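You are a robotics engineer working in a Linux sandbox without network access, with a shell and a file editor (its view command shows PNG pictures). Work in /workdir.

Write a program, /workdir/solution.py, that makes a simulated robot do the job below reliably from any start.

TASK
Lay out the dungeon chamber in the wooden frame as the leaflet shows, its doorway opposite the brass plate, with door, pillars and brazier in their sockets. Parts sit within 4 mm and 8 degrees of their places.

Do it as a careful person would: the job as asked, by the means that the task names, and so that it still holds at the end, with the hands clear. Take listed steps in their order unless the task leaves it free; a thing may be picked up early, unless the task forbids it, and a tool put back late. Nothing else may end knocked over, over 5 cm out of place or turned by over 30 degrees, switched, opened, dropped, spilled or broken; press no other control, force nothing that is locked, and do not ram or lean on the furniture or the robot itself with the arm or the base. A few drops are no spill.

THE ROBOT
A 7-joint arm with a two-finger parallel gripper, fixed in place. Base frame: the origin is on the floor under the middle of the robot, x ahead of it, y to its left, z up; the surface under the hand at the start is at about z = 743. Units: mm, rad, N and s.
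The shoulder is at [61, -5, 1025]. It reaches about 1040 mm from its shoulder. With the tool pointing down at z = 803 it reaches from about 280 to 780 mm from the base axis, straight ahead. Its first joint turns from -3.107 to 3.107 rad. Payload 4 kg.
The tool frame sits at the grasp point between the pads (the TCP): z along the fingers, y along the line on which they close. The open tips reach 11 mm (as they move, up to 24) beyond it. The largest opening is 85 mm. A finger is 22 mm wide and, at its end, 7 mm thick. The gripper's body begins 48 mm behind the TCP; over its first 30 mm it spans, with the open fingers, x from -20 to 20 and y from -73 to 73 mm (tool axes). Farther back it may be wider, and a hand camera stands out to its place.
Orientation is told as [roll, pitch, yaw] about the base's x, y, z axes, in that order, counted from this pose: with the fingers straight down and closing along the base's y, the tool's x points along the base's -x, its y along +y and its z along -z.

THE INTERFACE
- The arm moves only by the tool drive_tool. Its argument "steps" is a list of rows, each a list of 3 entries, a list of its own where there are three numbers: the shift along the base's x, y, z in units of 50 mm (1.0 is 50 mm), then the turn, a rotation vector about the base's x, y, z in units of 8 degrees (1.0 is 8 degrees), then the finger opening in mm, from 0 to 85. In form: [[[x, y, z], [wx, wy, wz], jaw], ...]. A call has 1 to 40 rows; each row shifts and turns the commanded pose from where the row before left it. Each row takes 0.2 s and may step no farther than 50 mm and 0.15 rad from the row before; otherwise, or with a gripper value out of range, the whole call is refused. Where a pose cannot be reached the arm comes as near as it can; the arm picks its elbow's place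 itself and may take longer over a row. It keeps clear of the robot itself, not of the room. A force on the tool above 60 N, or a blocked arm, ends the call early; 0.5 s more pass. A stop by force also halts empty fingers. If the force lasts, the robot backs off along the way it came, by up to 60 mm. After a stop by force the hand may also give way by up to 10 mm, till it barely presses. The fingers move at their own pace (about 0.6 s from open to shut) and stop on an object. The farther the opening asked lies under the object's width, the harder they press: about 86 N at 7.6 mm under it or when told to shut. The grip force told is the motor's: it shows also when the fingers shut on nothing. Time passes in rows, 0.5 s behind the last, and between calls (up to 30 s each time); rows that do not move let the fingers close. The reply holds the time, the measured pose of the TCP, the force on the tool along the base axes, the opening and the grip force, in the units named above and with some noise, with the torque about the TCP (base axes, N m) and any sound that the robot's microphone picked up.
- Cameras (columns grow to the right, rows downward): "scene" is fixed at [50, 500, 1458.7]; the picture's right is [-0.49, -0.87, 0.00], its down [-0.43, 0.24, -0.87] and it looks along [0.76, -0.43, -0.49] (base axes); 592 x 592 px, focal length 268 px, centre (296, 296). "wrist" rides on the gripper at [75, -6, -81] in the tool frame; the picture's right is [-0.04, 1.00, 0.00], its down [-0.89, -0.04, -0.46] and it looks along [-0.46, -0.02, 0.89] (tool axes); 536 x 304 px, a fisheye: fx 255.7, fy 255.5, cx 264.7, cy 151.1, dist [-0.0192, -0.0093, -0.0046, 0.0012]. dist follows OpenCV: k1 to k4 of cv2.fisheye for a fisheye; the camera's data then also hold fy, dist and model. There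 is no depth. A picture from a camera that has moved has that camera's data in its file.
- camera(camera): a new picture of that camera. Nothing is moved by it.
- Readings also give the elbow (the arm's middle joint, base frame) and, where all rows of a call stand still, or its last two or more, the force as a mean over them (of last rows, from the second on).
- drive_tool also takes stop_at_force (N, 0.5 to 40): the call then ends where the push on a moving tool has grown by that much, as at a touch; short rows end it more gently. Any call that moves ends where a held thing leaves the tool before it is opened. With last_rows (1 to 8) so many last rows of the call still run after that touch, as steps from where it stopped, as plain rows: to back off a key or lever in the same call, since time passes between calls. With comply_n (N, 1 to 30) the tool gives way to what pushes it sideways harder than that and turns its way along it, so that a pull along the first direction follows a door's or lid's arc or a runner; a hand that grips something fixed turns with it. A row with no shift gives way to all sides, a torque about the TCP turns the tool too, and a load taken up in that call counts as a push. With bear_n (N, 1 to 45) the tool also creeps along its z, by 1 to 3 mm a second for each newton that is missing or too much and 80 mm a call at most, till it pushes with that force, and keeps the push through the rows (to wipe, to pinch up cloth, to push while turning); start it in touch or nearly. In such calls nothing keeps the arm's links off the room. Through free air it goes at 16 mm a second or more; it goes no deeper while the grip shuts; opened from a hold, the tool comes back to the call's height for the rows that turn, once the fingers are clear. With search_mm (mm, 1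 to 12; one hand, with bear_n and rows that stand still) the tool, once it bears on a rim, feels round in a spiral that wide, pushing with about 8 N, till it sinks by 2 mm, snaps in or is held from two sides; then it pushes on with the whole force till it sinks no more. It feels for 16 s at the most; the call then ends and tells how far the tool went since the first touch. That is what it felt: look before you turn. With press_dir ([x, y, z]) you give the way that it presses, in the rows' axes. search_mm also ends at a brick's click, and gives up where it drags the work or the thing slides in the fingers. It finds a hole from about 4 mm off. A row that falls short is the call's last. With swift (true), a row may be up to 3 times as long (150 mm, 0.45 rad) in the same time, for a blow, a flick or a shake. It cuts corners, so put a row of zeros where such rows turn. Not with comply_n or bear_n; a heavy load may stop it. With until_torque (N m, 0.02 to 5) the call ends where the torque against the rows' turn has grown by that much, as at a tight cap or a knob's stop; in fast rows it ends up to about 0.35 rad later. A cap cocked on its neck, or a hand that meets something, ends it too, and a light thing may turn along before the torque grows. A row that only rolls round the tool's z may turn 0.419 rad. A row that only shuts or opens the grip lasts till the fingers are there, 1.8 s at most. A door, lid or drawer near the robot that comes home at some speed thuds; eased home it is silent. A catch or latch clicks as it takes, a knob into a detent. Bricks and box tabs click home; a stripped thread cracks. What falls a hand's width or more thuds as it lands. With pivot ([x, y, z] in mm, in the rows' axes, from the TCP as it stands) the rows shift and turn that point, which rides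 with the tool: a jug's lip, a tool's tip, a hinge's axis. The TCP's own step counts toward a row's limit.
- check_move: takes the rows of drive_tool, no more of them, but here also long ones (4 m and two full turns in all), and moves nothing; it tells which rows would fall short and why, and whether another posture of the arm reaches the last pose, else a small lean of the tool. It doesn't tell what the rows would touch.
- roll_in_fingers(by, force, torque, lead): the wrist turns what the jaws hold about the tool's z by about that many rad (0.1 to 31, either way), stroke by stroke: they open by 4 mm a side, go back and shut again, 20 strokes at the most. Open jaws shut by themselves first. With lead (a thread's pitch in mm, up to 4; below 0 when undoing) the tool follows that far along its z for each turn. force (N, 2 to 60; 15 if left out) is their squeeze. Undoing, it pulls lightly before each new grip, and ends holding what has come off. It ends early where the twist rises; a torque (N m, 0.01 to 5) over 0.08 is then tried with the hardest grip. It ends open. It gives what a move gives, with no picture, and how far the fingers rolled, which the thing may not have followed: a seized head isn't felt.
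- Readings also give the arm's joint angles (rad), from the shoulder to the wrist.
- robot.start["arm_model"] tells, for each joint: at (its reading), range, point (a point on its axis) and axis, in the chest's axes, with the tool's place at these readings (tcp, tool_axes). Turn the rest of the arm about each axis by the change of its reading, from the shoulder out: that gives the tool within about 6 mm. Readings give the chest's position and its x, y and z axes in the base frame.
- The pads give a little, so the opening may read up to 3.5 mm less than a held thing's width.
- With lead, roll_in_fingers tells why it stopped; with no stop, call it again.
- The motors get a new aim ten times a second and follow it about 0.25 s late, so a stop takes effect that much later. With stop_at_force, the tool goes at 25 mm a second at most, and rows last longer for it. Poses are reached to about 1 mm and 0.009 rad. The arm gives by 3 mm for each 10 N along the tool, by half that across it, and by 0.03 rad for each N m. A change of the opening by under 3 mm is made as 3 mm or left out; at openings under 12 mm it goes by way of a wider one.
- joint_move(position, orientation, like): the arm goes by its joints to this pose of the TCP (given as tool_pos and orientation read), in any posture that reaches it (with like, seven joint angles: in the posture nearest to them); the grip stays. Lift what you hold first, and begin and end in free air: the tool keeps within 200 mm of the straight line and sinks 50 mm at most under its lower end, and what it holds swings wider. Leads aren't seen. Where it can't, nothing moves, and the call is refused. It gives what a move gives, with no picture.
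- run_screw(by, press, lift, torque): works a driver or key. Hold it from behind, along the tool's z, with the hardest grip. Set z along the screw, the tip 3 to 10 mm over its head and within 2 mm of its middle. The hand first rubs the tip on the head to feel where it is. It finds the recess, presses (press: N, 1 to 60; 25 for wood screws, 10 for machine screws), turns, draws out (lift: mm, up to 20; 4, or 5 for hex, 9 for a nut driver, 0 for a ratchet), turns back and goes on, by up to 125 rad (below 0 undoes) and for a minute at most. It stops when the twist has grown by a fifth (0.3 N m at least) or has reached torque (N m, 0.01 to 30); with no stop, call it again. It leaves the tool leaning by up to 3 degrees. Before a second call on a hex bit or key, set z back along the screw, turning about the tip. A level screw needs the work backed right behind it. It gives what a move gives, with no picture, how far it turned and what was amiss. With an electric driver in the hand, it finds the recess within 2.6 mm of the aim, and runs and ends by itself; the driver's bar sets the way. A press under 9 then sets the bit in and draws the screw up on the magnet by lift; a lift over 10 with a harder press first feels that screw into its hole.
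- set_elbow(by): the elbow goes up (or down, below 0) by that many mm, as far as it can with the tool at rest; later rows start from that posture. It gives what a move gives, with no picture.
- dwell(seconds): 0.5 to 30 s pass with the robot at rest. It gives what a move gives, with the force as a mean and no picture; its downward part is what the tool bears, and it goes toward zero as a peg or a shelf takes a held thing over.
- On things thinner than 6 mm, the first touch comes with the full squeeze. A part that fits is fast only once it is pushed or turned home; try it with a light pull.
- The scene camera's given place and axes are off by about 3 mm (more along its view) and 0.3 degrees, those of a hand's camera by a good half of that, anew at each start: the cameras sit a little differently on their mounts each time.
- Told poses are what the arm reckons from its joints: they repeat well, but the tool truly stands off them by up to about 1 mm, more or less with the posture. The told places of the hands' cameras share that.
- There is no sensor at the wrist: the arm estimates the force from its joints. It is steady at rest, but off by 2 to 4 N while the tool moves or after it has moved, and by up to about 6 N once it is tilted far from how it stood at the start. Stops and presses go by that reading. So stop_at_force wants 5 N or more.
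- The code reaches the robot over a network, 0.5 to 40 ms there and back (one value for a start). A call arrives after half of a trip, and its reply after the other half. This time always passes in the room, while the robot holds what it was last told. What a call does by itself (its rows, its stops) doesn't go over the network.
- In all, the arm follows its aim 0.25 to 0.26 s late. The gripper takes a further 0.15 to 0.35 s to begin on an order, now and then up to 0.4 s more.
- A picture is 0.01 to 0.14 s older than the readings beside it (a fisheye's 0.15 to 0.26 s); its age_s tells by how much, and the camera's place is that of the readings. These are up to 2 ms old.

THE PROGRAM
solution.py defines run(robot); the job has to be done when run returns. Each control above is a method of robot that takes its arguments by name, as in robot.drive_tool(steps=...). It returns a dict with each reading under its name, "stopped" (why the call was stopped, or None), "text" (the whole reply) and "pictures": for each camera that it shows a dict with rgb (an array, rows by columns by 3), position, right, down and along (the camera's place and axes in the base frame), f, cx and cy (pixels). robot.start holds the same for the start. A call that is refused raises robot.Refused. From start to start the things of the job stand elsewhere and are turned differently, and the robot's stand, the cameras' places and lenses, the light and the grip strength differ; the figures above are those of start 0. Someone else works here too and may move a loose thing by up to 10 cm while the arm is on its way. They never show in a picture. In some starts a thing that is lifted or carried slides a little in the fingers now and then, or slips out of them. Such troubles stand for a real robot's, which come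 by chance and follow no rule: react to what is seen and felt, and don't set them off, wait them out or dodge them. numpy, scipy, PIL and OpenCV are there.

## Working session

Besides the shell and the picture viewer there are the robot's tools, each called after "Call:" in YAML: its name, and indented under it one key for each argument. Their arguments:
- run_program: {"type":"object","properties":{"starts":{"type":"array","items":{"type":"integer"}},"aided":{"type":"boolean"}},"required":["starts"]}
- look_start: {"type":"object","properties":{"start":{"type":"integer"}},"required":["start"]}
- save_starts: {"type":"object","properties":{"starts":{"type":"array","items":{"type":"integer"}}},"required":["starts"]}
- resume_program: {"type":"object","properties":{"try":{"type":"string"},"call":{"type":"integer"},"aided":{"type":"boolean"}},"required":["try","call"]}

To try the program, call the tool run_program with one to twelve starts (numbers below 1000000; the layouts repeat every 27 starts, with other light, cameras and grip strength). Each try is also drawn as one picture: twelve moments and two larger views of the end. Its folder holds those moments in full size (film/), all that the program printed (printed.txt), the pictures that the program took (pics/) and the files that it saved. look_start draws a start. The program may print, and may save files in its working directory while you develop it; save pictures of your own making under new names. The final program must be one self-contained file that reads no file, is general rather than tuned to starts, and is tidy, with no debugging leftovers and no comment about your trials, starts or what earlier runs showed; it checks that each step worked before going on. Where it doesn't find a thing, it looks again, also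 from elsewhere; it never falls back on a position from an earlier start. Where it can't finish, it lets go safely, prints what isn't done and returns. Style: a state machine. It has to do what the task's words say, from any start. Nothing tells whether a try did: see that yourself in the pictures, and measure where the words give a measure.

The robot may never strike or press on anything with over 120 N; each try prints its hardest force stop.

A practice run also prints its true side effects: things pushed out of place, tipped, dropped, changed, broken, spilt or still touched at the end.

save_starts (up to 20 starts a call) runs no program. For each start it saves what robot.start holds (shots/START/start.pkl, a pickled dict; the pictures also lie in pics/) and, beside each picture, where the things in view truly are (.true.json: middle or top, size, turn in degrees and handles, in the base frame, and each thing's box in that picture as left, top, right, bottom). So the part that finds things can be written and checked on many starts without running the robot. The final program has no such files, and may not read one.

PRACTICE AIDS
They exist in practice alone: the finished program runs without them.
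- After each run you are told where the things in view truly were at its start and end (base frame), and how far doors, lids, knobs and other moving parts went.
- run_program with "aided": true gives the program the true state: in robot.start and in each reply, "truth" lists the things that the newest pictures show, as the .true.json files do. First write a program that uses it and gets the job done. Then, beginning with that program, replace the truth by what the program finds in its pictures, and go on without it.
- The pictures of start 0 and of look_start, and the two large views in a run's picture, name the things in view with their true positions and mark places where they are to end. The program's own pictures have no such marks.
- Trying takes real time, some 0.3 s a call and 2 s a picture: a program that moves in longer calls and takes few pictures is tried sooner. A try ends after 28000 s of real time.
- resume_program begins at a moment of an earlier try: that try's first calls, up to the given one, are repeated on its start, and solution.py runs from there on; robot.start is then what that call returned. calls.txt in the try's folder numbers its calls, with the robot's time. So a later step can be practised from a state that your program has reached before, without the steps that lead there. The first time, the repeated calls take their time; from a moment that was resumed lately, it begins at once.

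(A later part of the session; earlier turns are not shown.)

```bash
cd /workdir && cat src/a_geometry.py src/b_shapes.py
```

```text
"""Lays out the dungeon chamber in its frame, step by step as the leaflet shows.

The frame and the parts are found by fitting models of them to the wrist camera's pictures; the table's height is felt.
Each part is looked at, taken, seen again in the fingers, lowered by touch into its place and checked there. What has
been moved or has slipped is searched for and taken anew. The state machine is the class Job. Units: mm, rad, N.
"""
import contextlib
import functools
import itertools
from collections import Counter, namedtuple

import cv2
import numpy as np
from scipy import ndimage
from scipy.optimize import linear_sum_assignment
from scipy.spatial import ConvexHull
from scipy.spatial.transform import Rotation

UP = np.array([0.0, 0.0, 1.0])


# ---------------------------------------------------------------- geometry

def turn(vector):
    return Rotation.from_rotvec(vector).as_matrix()


def turn_z(angle):
    c, s = np.cos(angle), np.sin(angle)
    return np.array([[c, -s, 0.0], [s, c, 0.0], [0.0, 0.0, 1.0]])


def turn_y(angle):
    c, s = np.cos(angle), np.sin(angle)
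    return np.array([[c, 0.0, s], [0.0, 1.0, 0.0], [-s, 0.0, c]])


def turn_vector(matrix):
    return Rotation.from_matrix(matrix).as_rotvec()


def norm(vector):
    return np.linalg.norm(vector, axis=-1)


def unit(vector):
    return vector / (norm(vector)[..., None] + 1e-12)


def wrap(angle):
    return (angle + np.pi) % (2 * np.pi) - np.pi


def some_of(items, count):
    return np.resize(np.random.default_rng(0).permutation(items), count)


class Pose:
    """A rigid placement: the columns of R are its axes, p is its origin."""

    def __init__(self, R=np.eye(3), p=(0, 0, 0)):
        self.R, self.p = np.array(R, float), np.array(p, float)

    def __matmul__(self, other):
        return Pose(self.R @ other.R, self.R @ other.p + self.p)

    def __call__(self, points):
        return self.rotate(points) + self.p

    def rotate(self, vectors):
        return np.asarray(vectors) @ self.R.T

    def inverse(self):
        return Pose(self.R.T, -self.R.T @ self.p)

    def shifted(self, by):
        return Pose(self.R, self.p + by)

    def turned(self, vector, about):
        R = turn(vector)
        return Pose(R @ self.R, about + R @ (self.p - about))

    @property
    def yaw(self):
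        return np.arctan2(self.R[1, 0], self.R[0, 0])

    @property
    def tilt(self):
        return np.arccos(np.clip(self.R[2, 2], -1, 1))


class Solid:
    """A convex piece of a thing, of one material."""

    def __init__(self, points, material=None):
        self.points = np.array(points, float)
        self.material = material
        hull = ConvexHull(self.points)
        self.planes = np.unique(hull.equations.round(5), axis=0)
        self.triangles = self.points[hull.simplices]
        self.normals = hull.equations[:, :3]
        self.edges = []
        for i, neighbours in enumerate(hull.neighbors):
            for k, j in enumerate(neighbours):
                if i < j and self.normals[i] @ self.normals[j] < 0.9999:
                    a, b = np.delete(self.triangles[i], k, axis=0)
                    self.edges.append((a, b, self.normals[i], self.normals[j]))


def box(x0, x1, y0, y1, z0, z1, material=None):
    return Solid(list(itertools.product((x0, x1), (y0, y1), (z0, z1))), material)


def block(half_x, half_y, z0, z1, material):
    return box(-half_x, half_x, -half_y, half_y, z0, z1, material)


def lathe(profile, material, x=0.0, y=0.0):
    angles = np.arange(16) * np.pi / 8
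    return Solid([(x + r * np.cos(a), y + r * np.sin(a), z) for r, z in profile for a in angles], material)


def socketed(outer, inner, z0, floor, z1, material, floor_material=None):
    """A slab with a rectangular recess; outer and inner are (x0, x1, y0, y1)."""
    x0, x1, y0, y1 = outer
    a0, a1, b0, b1 = inner
    return [box(x0, a0, y0, y1, z0, z1, material), box(a1, x1, y0, y1, z0, z1, material),
            box(a0, a1, y0, b0, z0, z1, material), box(a0, a1, b1, y1, z0, z1, material),
            box(a0, a1, b0, b1, z0, floor, floor_material or material)]


class Body:
    """A union of convex solids."""

    def __init__(self, solids):
        self.solids = solids
        self.planes = np.vstack([s.planes for s in solids])
        self.firsts = np.cumsum([0] + [len(s.planes) for s in solids[:-1]])
        self.corners = np.vstack([s.points for s in solids])
        self.low, self.high = self.corners.min(0), self.corners.max(0)
        self.middle = (self.low + self.high) / 2
        self.radius = norm(self.corners - self.middle).max()

    def distances(self, points):
        """How far each point lies outside each solid (below 0: inside)."""
        return np.maximum.reduceat(points @ self.planes[:, :3].T + self.planes[:, 3], self.firsts, axis=1)

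    def hides(self, points, eye, margin):
        """Whether the body, grown by the margin, lies between each point and the eye."""
        height = points @ self.planes[:, :3].T + self.planes[:, 3] - margin
        rate = (eye - points) @ self.planes[:, :3].T
        rate[np.abs(rate) < 1e-9] = 1e-9
        t = -height / rate
        enter = np.maximum.reduceat(np.where(rate < 0, t, 0.0), self.firsts, axis=1)
        leave = np.minimum.reduceat(np.where(rate > 0, t, 1.0), self.firsts, axis=1)
        return (enter < leave).any(1)


class Shape(Body):
    """A body with what a camera can see of it: short pieces of edges, and spots of colour."""

    def __init__(self, solids, piece=5.0, joints=()):
        super().__init__(solids)
        rows = []
        edges = [e + (False,) for s in solids for e in s.edges]
        edges += [(np.array(a, float), np.array(b, float), UP, UP, True) for a, b in joints]
        for a, b, n1, n2, joint in edges:
            count = max(1, round(norm(b - a) / piece))
            if norm(b - a) > 2:
                rows += [np.r_[a + (b - a) * (i + 0.5) / count, (b - a) / count, n1, n2, joint] for i in range(count)]
        rows = np.array(rows)
        rows = rows[self._shows(rows) | (rows[:, 12] > 0)]
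        self.points, self.spans, self.side_a, self.side_b = np.split(rows[:, :12], 4, axis=1)
        self.is_joint = rows[:, 12] > 0
        self.is_sharp = ((self.side_a * self.side_b).sum(1) < 0.75) | self.is_joint
        spots = [self._spots_on(solid, plane, 0.8 * piece) for solid in solids for plane in solid.planes]
        self.spots, self.spot_normals, self.spot_materials = (np.concatenate(part) for part in zip(*spots))
        self._aspects = {}

    def _spots_on(self, solid, plane, pitch):
        normal = plane[:3]
        corners = solid.points[np.abs(solid.points @ normal + plane[3]) < 0.01]
        first = unit(np.cross(normal, UP if abs(normal[2]) < 0.99 else [0, 1, 0]))
        axes = np.array([first, np.cross(normal, first)])
        counts = (np.abs((corners - corners.mean(0)) @ axes.T).max(0) / pitch).astype(int)
        steps = np.array(list(itertools.product(*(range(-n, n + 1) for n in counts))))
        points = corners.mean(0) + pitch * steps @ axes
        room = np.sort(points @ solid.planes[:, :3].T + solid.planes[:, 3], 1)[:, -2]
        points = points[((room < -0.3 * pitch) | ~steps.any(1)) & (self.distances(points + 0.2 * normal).min(1) > 0)]
        return points, np.tile(normal, (len(points), 1)), np.full(len(points), solid.material)

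    def _shows(self, rows):
        """Edges that are neither buried nor a seam in a flat face of one material."""
        point, along, normal = rows[:, :3], unit(rows[:, 3:6]), rows[:, 6:9]
        materials = np.array([s.material for s in self.solids])
        around = []
        for angle in (np.arange(8) + 0.5) * np.pi / 4:
            d = self.distances(point + 0.2 * (np.cos(angle) * normal + np.sin(angle) * np.cross(along, normal)))
            around.append(np.where(d.min(1) < 0, materials[d.argmin(1)], ""))
        around = np.array(around).T
        filled = (around != "").sum(1)
        mixed = np.array([len(set(row) - {""}) > 1 for row in around])
        rounded = (rows[:, 6:9] * rows[:, 9:12]).sum(1) >= 0.75
        return (filled < 8) & ((filled != 4) | mixed | rounded)

    def edges_seen(self, eye):
        """Indices of the edge pieces that show from the eye (in the shape's own frame)."""
        sight = eye - self.points
        a, b = (sight * self.side_a).sum(1) > 0, (sight * self.side_b).sum(1) > 0
        facing = np.flatnonzero(np.where(self.is_sharp, a | b, a ^ b))
        return facing[~self.hides(self.points[facing], eye, -0.05)]

    def spots_seen(self, eye):
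        facing = np.flatnonzero((unit(eye - self.spots) * self.spot_normals).sum(1) > 0.3)
        return facing[~self.hides(self.spots[facing], eye, -0.05)]

    def aspect(self, eye):
        """A handful of the edge pieces and spots that show from about that direction."""
        key = tuple(np.rint(unit(eye - self.middle) * 5))
        if key not in self._aspects:
            eye = self.middle + unit(np.array(key)) * (250 + self.radius)
            self._aspects[key] = some_of(self.edges_seen(eye), 64), some_of(self.spots_seen(eye), 32)
        return self._aspects[key]


class Assembly(Shape):
    """Several shapes, each at its pose, taken as one."""

    def __init__(self, members):
        def joined(field, moved=lambda pose, values: values):
            return np.concatenate([moved(pose, getattr(shape, field)) for shape, pose in members])
        Body.__init__(self, [Solid(pose(s.points), s.material) for shape, pose in members for s in shape.solids])
        self.points, self.spots = (joined(field, Pose.__call__) for field in ("points", "spots"))
        self.spans, self.side_a, self.side_b, self.spot_normals = (
            joined(field, Pose.rotate) for field in ("spans", "side_a", "side_b", "spot_normals"))
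        self.is_joint, self.is_sharp, self.spot_materials = map(joined, ("is_joint", "is_sharp", "spot_materials"))
        self._aspects = {}


# ---------------------------------------------------------------- the kit
# Sizes are those of a kit with 25 mm flagstones; the kit at hand is measured against them.
# Each part has the axes that it has in the finished chamber: the brass plate lies toward -y.

LONG, SHORT = 49.7, 24.7
BEVEL = 1.3
SLAB, PAVING, WALL_TOP = 8.0, 9.0, 45.0
FRAME_BOARD, RIM = 12.0, 7.2
SOCKET_FLOOR, DAIS_SOCKET_FLOOR = 4.0, 21.0


def paving(x0, x1, y0, y1):
    return box(x0, x1, y0, y1, BEVEL, PAVING, "paving")


def wall(x0, x1, y0, y1):
    return box(x0, x1, y0, y1, PAVING, WALL_TOP, "wall")


def paving_joints(half_x, half_y, wanted):
    lines = [((x, y + 2), (x, y + 23)) for x in range(25 - half_x, half_x, 25) for y in range(-half_y, half_y, 25)]
    lines += [((x + 2, y), (x + 23, y)) for y in range(25 - half_y, half_y, 25) for x in range(-half_x, half_x, 25)]
    return [(a + (PAVING,), b + (PAVING,)) for a, b in lines if wanted(*np.mean([a, b], 0))]


def banner_tile(m, colour):
    cell = (*sorted((-0.7 * m, SHORT * m)), -25.7, 0.7)
    socket = (12.5 * m - 9.4, 12.5 * m + 9.4, -21.9, -3.1)
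    solids = socketed(cell, socket, BEVEL, SOCKET_FLOOR, SLAB, "paving")
    solids += [paving(-SHORT, SHORT, -LONG, -25.7), paving(-SHORT, SHORT, 0.7, LONG),
               paving(-SHORT * m, -0.7 * m, -25.7, 0.7),
               wall(-23.75 * m, -14.25 * m, -48.75, 48.75), wall(-14.25 * m, 23.75 * m, 39.25, 48.75),
               box(-6.1 * m, 16.1 * m, 38.1, 48.4, 18, WALL_TOP + 0.3, colour)]
    return Shape(solids, joints=paving_joints(25, 50, lambda x, y: np.hypot(x - 12.5 * m, y + 12.5) > 13))


def doorway_tile():
    solids = socketed((-25.7, 25.7, -0.7, SHORT), (-22.4, 22.4, 6.1, 21.9), BEVEL, SOCKET_FLOOR, SLAB, "paving")
    solids.append(paving(-25.7, 25.7, -SHORT, -0.7))
    for m in (1, -1):
        solids += [paving(25.7 * m, LONG * m, -SHORT, SHORT), wall(24.4 * m, 48.75 * m, 14.25, 23.75)]
    return Shape(solids, joints=paving_joints(50, 25, lambda x, y: y < 0 or abs(x) > 25))


def dais_tile():
    solids = [paving(-LONG, LONG, -SHORT, SHORT), block(30, 20, PAVING, 11.8, "sand")]
    solids += socketed((-21.9, 21.9, -14.9, 14.9), (-9.5, 9.5, -9.5, 9.5), 11.8, DAIS_SOCKET_FLOOR, 25.9, "sand")
    return Shape(solids, joints=paving_joints(50, 25, lambda x, y: abs(x) > 25))


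def well_tile():
    solids = [paving(-LONG, LONG, -SHORT, SHORT), wall(-48.75, -39.25, -23.75, 23.75),
              lathe([(17, PAVING), (17, 25.9)], "sand", 6), lathe([(12, PAVING), (12, 26.2)], "water", 6)]
    return Shape(solids, joints=paving_joints(50, 25, lambda x, y: True))


def stair_tile():
    solids = [paving(-LONG, LONG, -SHORT, SHORT), wall(39.25, 48.75, -23.75, 23.75)]
    solids += [box(-16 + 11.05 * i, -4.95 + 11.05 * i, -16, 16, PAVING, 15.8 + 7 * i, "sand") for i in range(5)]
    return Shape(solids, joints=paving_joints(50, 25, lambda x, y: x < 0))


def arched_door():
    def arch(radius, half_thickness, material):
        outline = [(radius, 4.9), (-radius, 4.9)]
        outline += [(radius * np.cos(a), 36.2 + radius * np.sin(a)) for a in np.linspace(0, np.pi, 9)]
        return Solid([(x, m * half_thickness, z) for x, z in outline for m in (1, -1)], material)
    return Shape([block(22, 7.4, BEVEL, 4.9, "sand"), arch(22, 4.55, "sand"), arch(15.7, 4.85, "wood")])


def pillar():
    return Shape([block(9, 9, 1, 11, "sand"), lathe([(7.25, 11), (7.25, 47.8)], "sand"),
                  block(8.9, 8.9, 47.8, 56, "sand")])


def brazier():
    return Shape([block(9, 9, BEVEL, 11.3, "iron"), lathe([(6.5, 11.3), (11.45, 22.9), (11.45, 31.1)], "brass"),
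                  lathe([(9.75, 31.1), (4.5, 38.5), (0.4, 45)], "flame")])


def terrain_frame():
    """Its origin lies in the middle of the mat."""
    foot = 2 - FRAME_BOARD
    section = [(0.8, foot), (0.8, RIM - 1.8), (2.6, RIM), (16, RIM), (16.4, foot)]
    solids = [block(100.8, 75.8, foot, 0, "mat"), box(-38, 38, -89.6, -78.9, RIM - 1, RIM + 0.3, "brass")]
    for m in (1, -1):
        solids += [Solid([(m * (100 + d), e * (75 + d), z) for d, z in section for e in (1, -1)], "wood"),
                   Solid([(e * (100 + d), m * (75 + d), z) for d, z in section for e in (1, -1)], "wood")]
    return Shape(solids, piece=10)


def leaflet():
    def sheet(x0, x1, y0, y1, front, material):
        return Solid(stand(box(x0, x1, y0, y1, -2, front).points), material)
    stand = Pose(turn([0.96, 0, 0]), [0, 0, 132])
    print_areas = [(-202, 103, 122, 140), (-192, -122, 36, 74), (18, 82, -134, -92), (110, 203, -156, -88)]
    return Shape([sheet(-210, 210, -160, 160, 1, "paper")] + [sheet(*a, 1.3, "ink") for a in print_areas], piece=20)


def tip_reach(opening):
    """How far the finger tips stand beyond the TCP."""
    return np.sqrt(57 ** 2 - (opening / 2 - 5) ** 2) - 32.5


@functools.lru_cache(maxsize=None)
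def fingers(opening):
    face, tip = opening / 2, tip_reach(opening)
    links = [(face, tip - 39), (face + 8, tip - 35), (face + 29, tip - 41), (face + 34, tip - 48), (66, -75), (5, -85)]
    solids = []
    for m in (1, -1):
        solids += [box(-11, 11, m * face, m * (face + 7), tip - 38, tip, "iron"),
                   box(-8, 8, m * (face + 7), m * (face + 14), tip - 40, tip - 7, "iron"),
                   Solid([(x, m * y, z) for y, z in links for x in (-18, 18)], "iron")]
    return Shape(solids)


HAND_BACK = Shape([box(-20, 20, -35, 35, -80, -48, "iron"), lathe([(42, -78), (48, -160), (48, -330)], "iron"),
                   box(45, 115, -45, 45, -135, -66, "iron")], piece=10)
LEAFLET_STAND = Shape([Solid([(x, y, z) for x in (-230, 230) for y, z in ((-93, 0), (93, 264), (93, 0))], "paper")],
                      piece=20)
SHAPES = {"leaflet": leaflet(), "frame": terrain_frame(), "red": banner_tile(1, "red"), "blue": banner_tile(-1, "blue"),
          "doorway": doorway_tile(), "dais": dais_tile(), "well": well_tile(), "stair": stair_tile(),
          "door": arched_door(), "pillar": pillar(), "brazier": brazier()}
SYMMETRY = {"red": 1, "blue": 1, "doorway": 1, "dais": 2, "well": 1, "stair": 1, "door": 2, "pillar": 4, "brazier": 4}
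```

View /workdir/runs/036_start221/film.png

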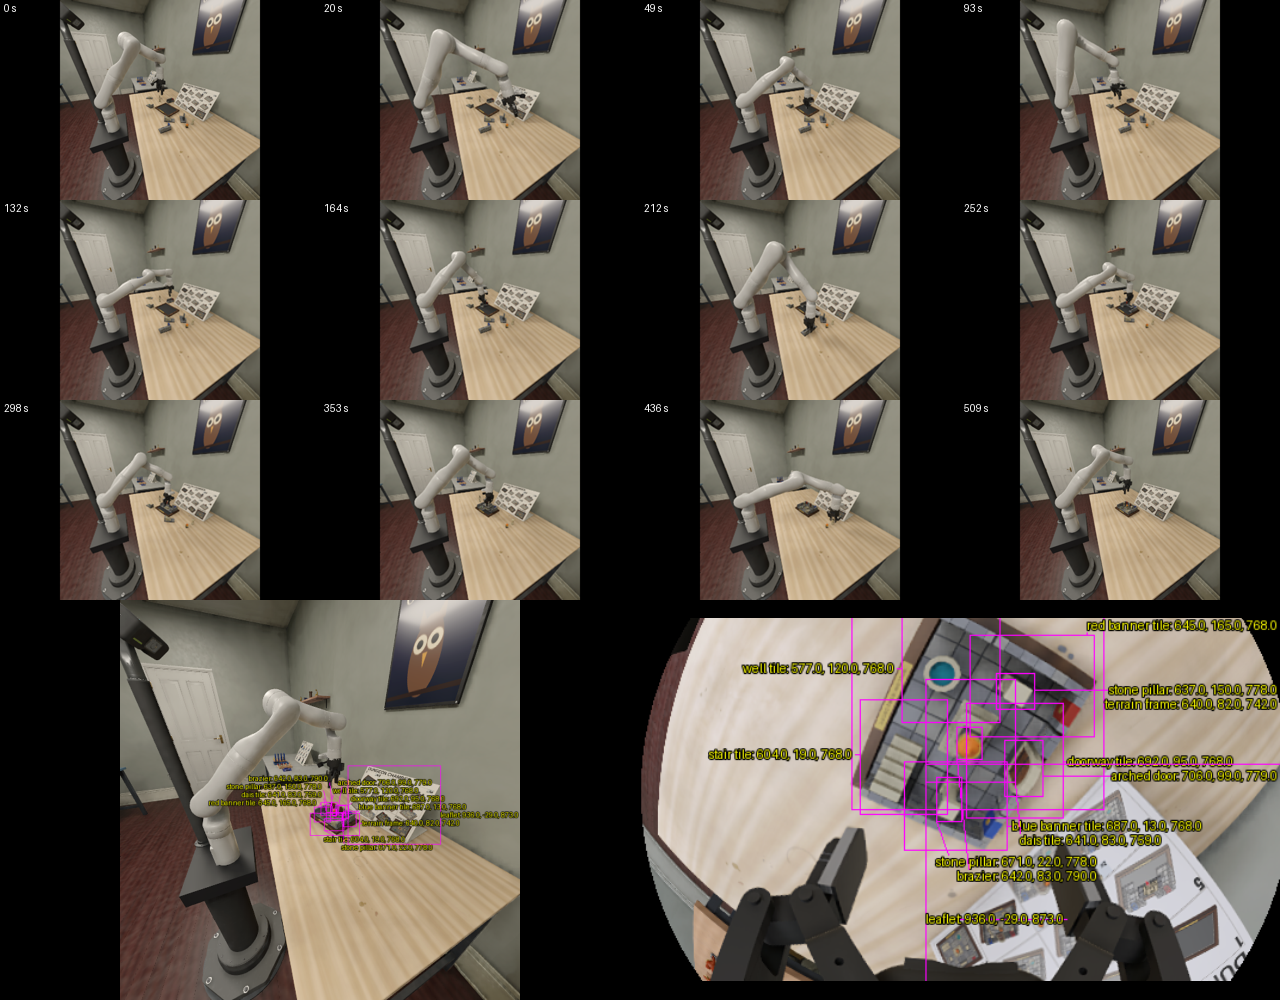

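```bash
cd /workdir && cat src/c_vision.py src/d_search.py
```

```text
# ---------------------------------------------------------------- pictures

# For each material: log(red/green), log(blue/green), log(brightness against the table's), and their spreads.
MATERIALS = {
    "paving": (0.0, 0.04, -0.55, 0.06, 0.07, 0.55), "wall": (0.0, 0.03, -0.65, 0.06, 0.08, 0.5),
    "mat": (-0.03, 0.07, -0.6, 0.1, 0.12, 0.3), "iron": (0.03, 0.0, -1.3, 0.12, 0.2, 0.55),
    "sand": (0.05, -0.14, -0.2, 0.07, 0.11, 0.45), "wood": (0.24, -0.17, -0.75, 0.13, 0.2, 0.45),
    "brass": (0.17, -0.56, -0.4, 0.15, 0.3, 0.5), "flame": (0.52, -0.72, -0.65, 0.25, 0.36, 0.5),
    "red": (0.85, -0.05, -0.85, 0.4, 0.35, 0.7), "blue": (-0.27, 0.6, -0.7, 0.35, 0.3, 0.7),
    "water": (-0.9, 0.15, -0.7, 0.45, 0.2, 0.5), "paper": (0.02, -0.03, 0.1, 0.08, 0.09, 0.3),
    "ink": (0.01, 0.05, -0.8, 0.15, 0.15, 0.4)}
CHANNELS = {name: 8 + i for i, name in enumerate(MATERIALS)}
BORDER = 60


def likeness(tones, material):
    model = np.array(MATERIALS[material], np.float32)
    return np.exp(-0.5 * (((tones - model[:3]) / model[3:]) ** 2).sum(-1))


class View:
    """One picture with its camera."""

    def __init__(self, picture, mount=Pose(), in_the_way=()):
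        self.rgb = np.ascontiguousarray(picture["rgb"], np.float32)
        self.told = Pose(np.stack([picture[k] for k in ("right", "down", "along")], 1), picture["position"])
        self.seat(mount)
        self.focal = np.array([picture["f"], picture.get("fy", picture["f"])])
        self.centre = np.array([picture["cx"], picture["cy"]]) - 0.5
        self.dist = np.r_[np.asarray(picture["dist"])[::-1], 1.0] if "dist" in picture else None
        labels, _ = ndimage.label(self.rgb.max(2) <= 2)
        corners = [k for k in labels[[0, 0, -1, -1], [0, -1, 0, -1]] if k]
        self.usable = ndimage.binary_erosion(~np.isin(labels, corners), iterations=4)
        self.clear, self.in_the_way = self.usable, []
        self.block(in_the_way)
        self.level = np.log(np.percentile(self.rgb[self.clear], 75, axis=0) + 8)
        self.cast = self.level - self.level.mean() - [0.1, 0.02, -0.12]
        self.grain = np.percentile(np.sqrt(np.abs(self.slopes()))[self.clear], 35)

    def seat(self, mount):
        """Corrects the camera's told place by how it really sits on its mount."""
        self.pose = self.told @ mount

    def block(self, things):
        """Notes things that ride with the camera and hide part of this picture."""
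        self.in_the_way += things
        self.clear = self.clear & ~self.outline(things)

    def project(self, points):
        q = (np.asarray(points) - self.pose.p) @ self.pose.R
        if self.dist is None:
            return self.centre + self.focal * q[..., :2] / np.maximum(q[..., 2:], 1e-3)
        r = norm(q[..., :2]) + 1e-9
        angle = np.minimum(np.arctan2(r, q[..., 2]), 1.5)
        return self.centre + self.focal * q[..., :2] * (angle * np.polyval(self.dist, angle ** 2) / r)[..., None]

    def covers(self, pixels):
        u, v = np.moveaxis(np.rint(pixels).astype(int), -1, 0)
        rows, columns = self.usable.shape
        return self.usable[v.clip(0, rows - 1), u.clip(0, columns - 1)]

    def colours(self, pixels):
        grid = pixels.reshape(len(pixels), -1, 2).astype(np.float32)
        found = cv2.remap(self.rgb, grid, None, cv2.INTER_CUBIC, borderMode=cv2.BORDER_REPLICATE)
        return found.reshape(pixels.shape[:-1] + (3,))

    def tones(self, colours):
        """Colours in the terms of MATERIALS, without the warm tint that the table lends to shade."""
        t = (np.log(colours.clip(0) + 8) - self.level.mean() - self.cast).astype(np.float32)
        light = t.mean(-1)
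        return np.stack([t[..., 0] - t[..., 1] + 0.05 * light, t[..., 2] - t[..., 1] - 0.12 * light, light], -1)

    def slopes(self):
        """The colour gradient of each pixel, squared as a complex number."""
        smooth = cv2.GaussianBlur(2 * np.sqrt(self.rgb + 20), (0, 0), 0.8)
        dx, dy = (cv2.Sobel(smooth, cv2.CV_32F, *order, scale=0.125) for order in ((1, 0), (0, 1)))
        return ((dx + 1j * dy) ** 2).sum(2)

    def outline(self, things):
        mask = np.zeros(self.rgb.shape[:2], np.uint8)
        for thing in things:
            for solid in thing.shape.solids:
                points = np.vstack([solid.points, [(e[0] + e[1]) / 2 for e in solid.edges]])
                pixels = np.rint(self.project(thing.to_room(points))).clip(-4000, 4000).astype(np.int32)
                cv2.fillConvexPoly(mask, cv2.convexHull(pixels), 1)
        return cv2.dilate(mask, np.ones((5, 5), np.uint8)) > 0

    def evidence(self, explained, blur):
        """Maps of edges in eight directions, of each material, and last of all that is not plain table."""
        slopes = self.slopes()
        fresh = self.clear & ~self.outline(explained)
        slopes = fresh * slopes / (np.abs(slopes) + (3 * self.grain) ** 2 + 0.02)
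        maps = [cv2.GaussianBlur((slopes * np.exp(-0.25j * np.pi * k)).real, (0, 0), blur) for k in range(8)]
        tones = self.tones(cv2.GaussianBlur(self.rgb, (0, 0), 1))
        maps += [np.where(fresh, likeness(tones, material), 0.3) for material in MATERIALS]
        maps.append(cv2.GaussianBlur(np.abs(slopes) ** 2, (0, 0), 7))
        return np.pad((np.array(maps) * 100).astype(np.int8), ((0, 0), (BORDER, BORDER), (BORDER, BORDER)))


class Thing:
    """A shape at a place in the room."""

    def __init__(self, kind, shape, pose, scale):
        self.kind, self.shape, self.pose, self.scale = kind, shape, pose, scale

    def at(self, pose):
        return Thing(self.kind, self.shape, pose, self.scale)

    def to_room(self, points):
        return self.pose(np.asarray(points) * self.scale)

    def to_own(self, points):
        return (np.asarray(points) - self.pose.p) @ self.pose.R / self.scale

    @property
    def middle(self):
        return self.to_room(self.shape.middle)

    @property
    def radius(self):
        return self.shape.radius * self.scale

    def distance(self, points):
        return self.shape.distances(self.to_own(points)).min(1) * self.scale

    def hides(self, points, eye, margin):
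        sight = unit(points - eye)
        to_middle = self.middle - eye
        near = norm(to_middle - sight * (sight @ to_middle)[:, None]) < self.radius + margin
        hidden = np.zeros(len(points), bool)
        if near.any():
            hidden[near] = self.shape.hides(self.to_own(points[near]), self.to_own(eye), margin)
        return hidden


def in_sight(view, points, others):
    seen = view.covers(view.project(points))
    for other in view.in_the_way + list(others):
        seen &= ~other.hides(points, view.pose.p, 1.0)
    return seen


class EdgeMatch:
    """For each visible edge piece of a thing: how far off (pixels) the picture shows it, and how clearly."""

    def __init__(self, view, thing, others, reach):
        shape = thing.shape
        index = shape.edges_seen(thing.to_own(view.pose.p))
        points = thing.to_room(shape.points[index])
        half = shape.spans[index] @ thing.pose.R.T * thing.scale / 2
        span = view.project(points + half) - view.project(points - half)
        keep = in_sight(view, points, others) & (norm(span) > 1.0)
        self.hidden_length = norm(span[~keep]).sum()
        self.index, self.points, span = index[keep], points[keep], span[keep]
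        self.length, self.along = norm(span), unit(span)
        self.pixels = view.project(self.points)
        self.across = self.along[:, ::-1] * [1, -1]
        moved = view.project(self.points[:, None] + 0.1 * np.eye(3)) - self.pixels[:, None]
        self.gain = np.einsum("nkj,nj->nk", moved, self.across) / 0.1
        self.offset = self.contrast = self.weight = np.zeros(0)
        if keep.any():
            self._measure(view, span, shape.is_joint[self.index], reach)

    def _measure(self, view, span, is_joint, reach):
        steps = np.arange(-reach - 3, reach + 3.1, 0.5)
        along = np.linspace(-0.36, 0.36, 5)[:, None, None] * span[:, None, None]
        profile = view.colours(self.pixels[:, None, None] + along + steps[:, None] * self.across[:, None, None]).mean(1)
        level = profile.mean(2)
        strength = norm(profile[:, 6:-4] - profile[:, 4:-6])
        before, here, after = level[:, :-10], level[:, 5:-5], level[:, 10:]
        valley = np.minimum(before, after) * 0.5 + (before + after) * 0.25 - here
        strength[is_joint] = valley[is_joint].clip(0)
        steps = steps[5:-5]
        relative = strength / np.sqrt(here.clip(0) + 20)
        peak = (strength[:, 1:-1] >= strength[:, :-2]) & (strength[:, 1:-1] > strength[:, 2:])
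        merit = peak * (np.minimum(relative, 1.5 + 0.1 * relative) * np.exp(-(steps / reach) ** 2))[:, 1:-1]
        row, best = np.arange(len(span)), merit.argmax(1) + 1
        a, b, c = strength[row, best - 1], strength[row, best], strength[row, best + 1]
        self.offset = steps[best] + 0.25 * ((c - a) / np.maximum(2 * b - a - c, 1e-6)).clip(-1, 1)
        self.contrast = relative[row, best] * peak[row, best - 1]
        self.weight = self.contrast ** 2 / (self.contrast ** 2 + 0.5) * np.minimum(self.length / 8, 1)
        self.weight *= np.where(self.neighbours(self) > 1, 0.1, 1.0)

    def neighbours(self, match):
        """For each piece: how many pieces of that match lie so close beside it that they blur into one."""
        between = match.pixels[None] - self.pixels[:, None]
        aside, ahead = (np.abs(np.einsum("ijk,ik->ij", between, way)) for way in (self.across, self.along))
        parallel = np.abs(self.across @ match.across.T) > 0.9
        return (parallel & (aside < 2.5) & (ahead < 0.3 * (self.length[:, None] + match.length))).sum(1)

    def pose_rows(self, about):
        return np.hstack([self.gain, np.cross(self.points - about, self.gain)])


def solve_robustly(rows, matches, reach, stiffness, moved):
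    """One least-squares step, held back by springs, in which matches that stay far off lose their say."""
    offsets, weights = np.hstack([m.offset for m in matches]), np.hstack([m.weight for m in matches])
    step = np.zeros(len(moved))
    for width in reach * np.array([0.8, 0.56, 0.4, 0.4]):
        w = weights / (1 + ((offsets - rows @ step) / width) ** 2) ** 2
        step = np.linalg.solve(rows.T @ (rows * w[:, None]) + np.diag(stiffness ** 2),
                               rows.T @ (w * offsets) - stiffness ** 2 * moved)
    return step


def fit(thing, views, others, freedom, reaches=(5, 3, 2, 2), about=None):
    """Moves a thing onto its edges in the pictures.

    freedom tells how far it may plausibly shift (mm) and turn (rad) along the axes of the pose 'about'.
    """
    about = about or Pose(p=thing.middle)
    axes = np.kron(np.eye(2), about.R)
    stiffness, moved = 0.7 / np.array(freedom), np.zeros(6)
    for reach in reaches:
        matches = [EdgeMatch(view, thing, others, reach) for view in views]
        rows = np.vstack([m.pose_rows(about.p) for m in matches]) @ axes
        step = solve_robustly(rows, matches, reach, stiffness, moved)
        moved += step
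        thing = thing.at(thing.pose.turned(about.R @ step[3:], about.p).shifted(about.R @ step[:3]))
        about = about.shifted(about.R @ step[:3])
    return thing


def calibrate(frame, views, height_freedom, reaches):
    """Fits the frame's place and size together with the camera's seat on its mount, which it returns."""
    stiffness = 1 / np.r_[1.0, 1.0, 2.5, [0.0025] * 3, 10, 10, height_freedom, 0.3, 0.1]
    moved, mount = np.zeros(len(stiffness)), Pose()
    for view in views:
        view.seat(mount)
    for reach in reaches:
        matches = [EdgeMatch(view, frame, [], reach) for view in views]
        rows = [np.c_[-m.pose_rows(view.pose.p) @ np.kron(np.eye(2), view.pose.R),
                      m.pose_rows(frame.pose.p)[:, [0, 1, 2, 5]],
                      ((m.points - frame.pose.p) * m.gain).sum(1) / frame.scale] for view, m in zip(views, matches)]
        step = solve_robustly(np.vstack(rows), matches, reach, stiffness, moved)
        moved += step
        mount = Pose(turn(moved[3:6]), moved[:3])
        frame.pose = Pose(turn_z(step[9]) @ frame.pose.R, frame.pose.p + step[6:9])
        frame.scale += step[10]
        for view in views:
            view.seat(mount)
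    return mount


# ---------------------------------------------------------------- finding things

def agreement(thing, views, others, their_edges=None):
    """How well (0 to 1) the pictures show the thing at its pose.

    Given the others' edges in each view, the test is stricter: only those edges count that nothing but this thing
    explains, and a single picture counts for less.
    """
    edges, colours, weights = [], {}, []
    for view in views:
        match = EdgeMatch(view, thing, others, 3)
        if match.length.sum() < 40:
            continue
        clearness = match.contrast ** 2 / (match.contrast ** 2 + (3 * view.grain) ** 2 + 0.02)
        allowed = np.maximum(0.8, 0.55 * norm(match.gain))
        if their_edges:
            clearness *= sum(map(match.neighbours, their_edges[view])) == 0
            clearness *= match.length.sum() / (match.length.sum() + match.hidden_length) * min(1, 0.7 * len(views))
        edges.append(np.average(clearness * np.exp(-(match.offset / allowed) ** 2), weights=match.length))
        weights.append(match.length.sum())
        index = thing.shape.spots_seen(thing.to_own(view.pose.p))
        index = index[in_sight(view, thing.to_room(thing.shape.spots[index]), others)]
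        for material in set(thing.shape.spot_materials[index]):
            spots = thing.shape.spots[index[thing.shape.spot_materials[index] == material]]
            tones = view.tones(view.colours(view.project(thing.to_room(spots))))
            colours.setdefault(material, []).extend(likeness(tones, material))
    if not edges or not colours:
        return 0.0
    colour = np.average([np.mean(c) for c in colours.values()], weights=[len(c) ** 0.5 for c in colours.values()])
    return np.average(edges, weights=weights) * min(1.0, 2.5 * colour) ** 0.5


def best_fit(guesses, views, others, freedom, about=None, their_edges=None):
    """Fits each guess; returns the agreement and the fit that the pictures bear out best, in doubt the first."""
    results = []
    for guess in guesses:
        near = views_of(guess.middle, views, 4) or views[-1:]
        thing = fit(guess, near, others, freedom, (5, 4, 3, 2, 2), about)
        results.append((agreement(thing, near, others, their_edges), thing))
    return max(results, key=lambda entry: entry[0] + 0.03 * (entry is results[0]), default=(0.0, None))


def views_of(point, views, count):
    """The nearest views with a clear sight of the point."""
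    def clear(view):
        pixel = view.project(point)
        return view.covers(pixel) and view.clear[round(pixel[1]), round(pixel[0])]
    return sorted(filter(clear, views), key=lambda view: norm(view.pose.p - point))[:count]


class Search:
    """Tries a thing at many places and turns against what the known things leave unexplained in some pictures."""

    def __init__(self, views, known, blur=1.0):
        self.views = views
        self.maps = {view: view.evidence(known, blur) for view in views}

    def busy(self, point):
        views = views_of(point, self.views, 3)
        levels = [self.maps[view][-1][tuple(np.rint(view.project(point))[::-1].astype(int) + BORDER)] for view in views]
        return np.median(levels) if levels else 0

    def candidates(self, thing, middles, turns, step):
        """For a square of ten steps round each of the middles: the best score, and the thing as it stands for it."""
        shifts = step * np.array([(x - 4.5, y - 4.5, 0) for x in range(10) for y in range(10)])
        found = []
        for middle in middles:
            views = views_of(middle, self.views, 3)
            if views:
                scores = sum(self._scores(view, thing, middle, turns, shifts) for view in views) / (len(views) + 0.3)
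                i, j = np.unravel_index(scores.argmax(), scores.shape)
                origin = middle + shifts[j] - turns[i] @ thing.shape.middle * thing.scale
                found.append((scores[i, j], thing.at(Pose(turns[i], origin))))
        return found

    def _scores(self, view, thing, middle, turns, shifts):
        shape, maps = thing.shape, self.maps[view]
        aspects = [shape.aspect(shape.middle + eye) for eye in (view.pose.p - middle) @ turns]
        edges, spots = (np.array(part) for part in zip(*aspects))
        place = turns.transpose(0, 2, 1) * thing.scale
        points = middle + (np.hstack([shape.points[edges], shape.spots[spots]]) - shape.middle) @ place
        pixels = view.project(points)
        count = edges.shape[1]
        span = view.project(points[:, :count] + 0.1 * shape.spans[edges] @ place) - pixels[:, :count]
        direction = np.rint(np.arctan2(span[..., 0], -span[..., 1]) * 8 / np.pi).astype(int) % 8
        channel = np.hstack([direction, np.array([CHANNELS[m] for m in shape.spot_materials])[spots]])
        _, rows, columns = maps.shape
        cells = (np.rint(pixels).astype(int) + BORDER).clip(0, [columns - 1, rows - 1]) @ [1, columns]
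        moves = np.rint(view.project(middle + shifts) - view.project(middle)).astype(int) @ [1, columns]
        values = maps.take((channel * rows * columns + cells)[..., None] + moves, mode="clip")
        return values[:, :count].mean(1, dtype=np.float32) + 0.4 * values[:, count:].mean(1, dtype=np.float32)


def likeliest(candidates, count):
    return [thing for _, thing in sorted(candidates, key=lambda entry: -entry[0])[:count]]


def square(middle, reach):
    return middle[:2] - reach, middle[:2] + reach


def lattice(low, high, pitch, z):
    xs, ys = (np.arange(low[i], high[i] + 1, pitch) for i in (0, 1))
    return np.array([(x, y, z) for x in xs for y in ys])


def yaws(first, last, count, rest=np.eye(3)):
    return np.array([turn_z(angle) @ rest for angle in np.linspace(first, last, count, endpoint=False)])


def look_alikes(kind, pose):
    """All poses in which a part of that kind looks as it does in this one."""
    return [pose @ Pose(R) for R in yaws(0, 2 * np.pi, SYMMETRY[kind])]


def frame_candidates(search, scales, origins, turns, step):
    """For each size the pose that suits the frame best, the most likely first."""
    frames = [Thing("frame", SHAPES["frame"], Pose(), scale) for scale in scales]
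    found = [search.candidates(frame, origins + frame.middle, turns, step) for frame in frames]
    return likeliest([max(entries, key=lambda entry: entry[0]) for entries in found if entries], len(scales))


def spot_frame(views, table, scales):
    """The frame's rough place, or None."""
    origins = lattice((400, -300), (820, 420), 60, table)
    return next(iter(frame_candidates(Search(views, [], 3.0), scales, origins, yaws(0, np.pi, 36), 6)), None)


def measure_frame(rough, views, height_doubt):
    """The frame's agreement, its exact place and size, and the camera's seat, from views all round it."""
    heights = rough.pose.p[2] + np.arange(-height_doubt, height_doubt + 1, 6)
    origins = np.vstack([lattice(*square(rough.pose.p, 12), 24, z) for z in heights])
    turns = yaws(rough.pose.yaw - 0.1, rough.pose.yaw + 0.125, 9)
    results = [(0.0, None, Pose())]
    for frame in frame_candidates(Search(views, [], 1.5), np.arange(0.88, 1.13, 0.02), origins, turns, 2.4)[:5]:
        mount = calibrate(frame, views, height_doubt + 0.01, (5, 4, 3, 2, 2))
        results.append((agreement(frame, views, []), frame, mount))
    return max(results, key=lambda entry: entry[0])


def with_plate_in_front(frame, views, others):
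    """The frame turned so that its brass plate lies toward -y; None if neither long side shows one."""
    brass = []
    for side in (-1, 1):
        spots = frame.to_room([(x, side * y, RIM) for x in range(-33, 34, 6) for y in (81, 84, 87)])
        tones = np.vstack([v.tones(v.colours(v.project(spots)))[in_sight(v, spots, others)] for v in views])
        brass.append(np.median(tones @ [-1, -1, 1]) if len(tones) else np.nan)
    if not abs(brass[0] - brass[1]) > 0.25:
        return None
    return frame if brass[0] > brass[1] else frame.at(frame.pose @ Pose(turn_z(np.pi)))


def find_leaflet(views, frame, table):
    """The room that the leaflet takes up on its stand, or None."""
    search = Search(views, [frame], 5.0)
    found = []
    for scale in (0.93, 0.97, 1.01, 1.05):
        leaflet = Thing("leaflet", SHAPES["leaflet"], Pose(), scale)
        middles = lattice((820, -350), (1120, 450), 100, table + leaflet.middle[2])
        found += likeliest(search.candidates(leaflet, middles, yaws(-2.1, -1.0, 22), 10), 1)
    fitted = [fit(leaflet, views, [frame], [20, 20, 0.1, 0.001, 0.001, 0.1], (10, 7, 4, 3)) for leaflet in found]
    best = max(fitted, key=lambda leaflet: agreement(leaflet, views, [frame]), default=None)
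    return best and Thing("leaflet", LEAFLET_STAND, best.pose, best.scale)


@functools.lru_cache(maxsize=None)
def resting_poses(kind):
    """The different ways in which a part can lie on a level top, over the origin; the upright one first."""
    shape = SHAPES[kind]
    points = np.random.default_rng(0).uniform(shape.low, shape.high, (20000, 3))
    centre = points[shape.distances(points).min(1) < 0].mean(0)
    hull = Solid(shape.corners)
    planes = hull.planes
    heights = -planes[:, :3] @ centre - planes[:, 3]
    areas = norm(np.cross(*np.diff(hull.triangles, axis=1).swapaxes(0, 1))) / 2
    rests = [Pose()]
    for i in np.argsort(heights):
        down = planes[i, :3]
        balanced = (heights - heights[i] * planes[:, :3] @ down).min() > -0.01
        broad = areas[hull.normals @ down > 0.999].sum() > 0.42 * heights[i] ** 2
        new = all((yaws(0, 2 * np.pi, SYMMETRY[kind]) @ down @ rest.R[2]).min() > -0.94 for rest in rests)
        if balanced and broad and new:
            R = Rotation.align_vectors([-UP], [down])[0].as_matrix()
            rests.append(Pose(R, np.r_[-(R @ shape.middle)[:2], -planes[i, 3]]))
    return sorted(rests, key=lambda rest: rest.tilt)
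```

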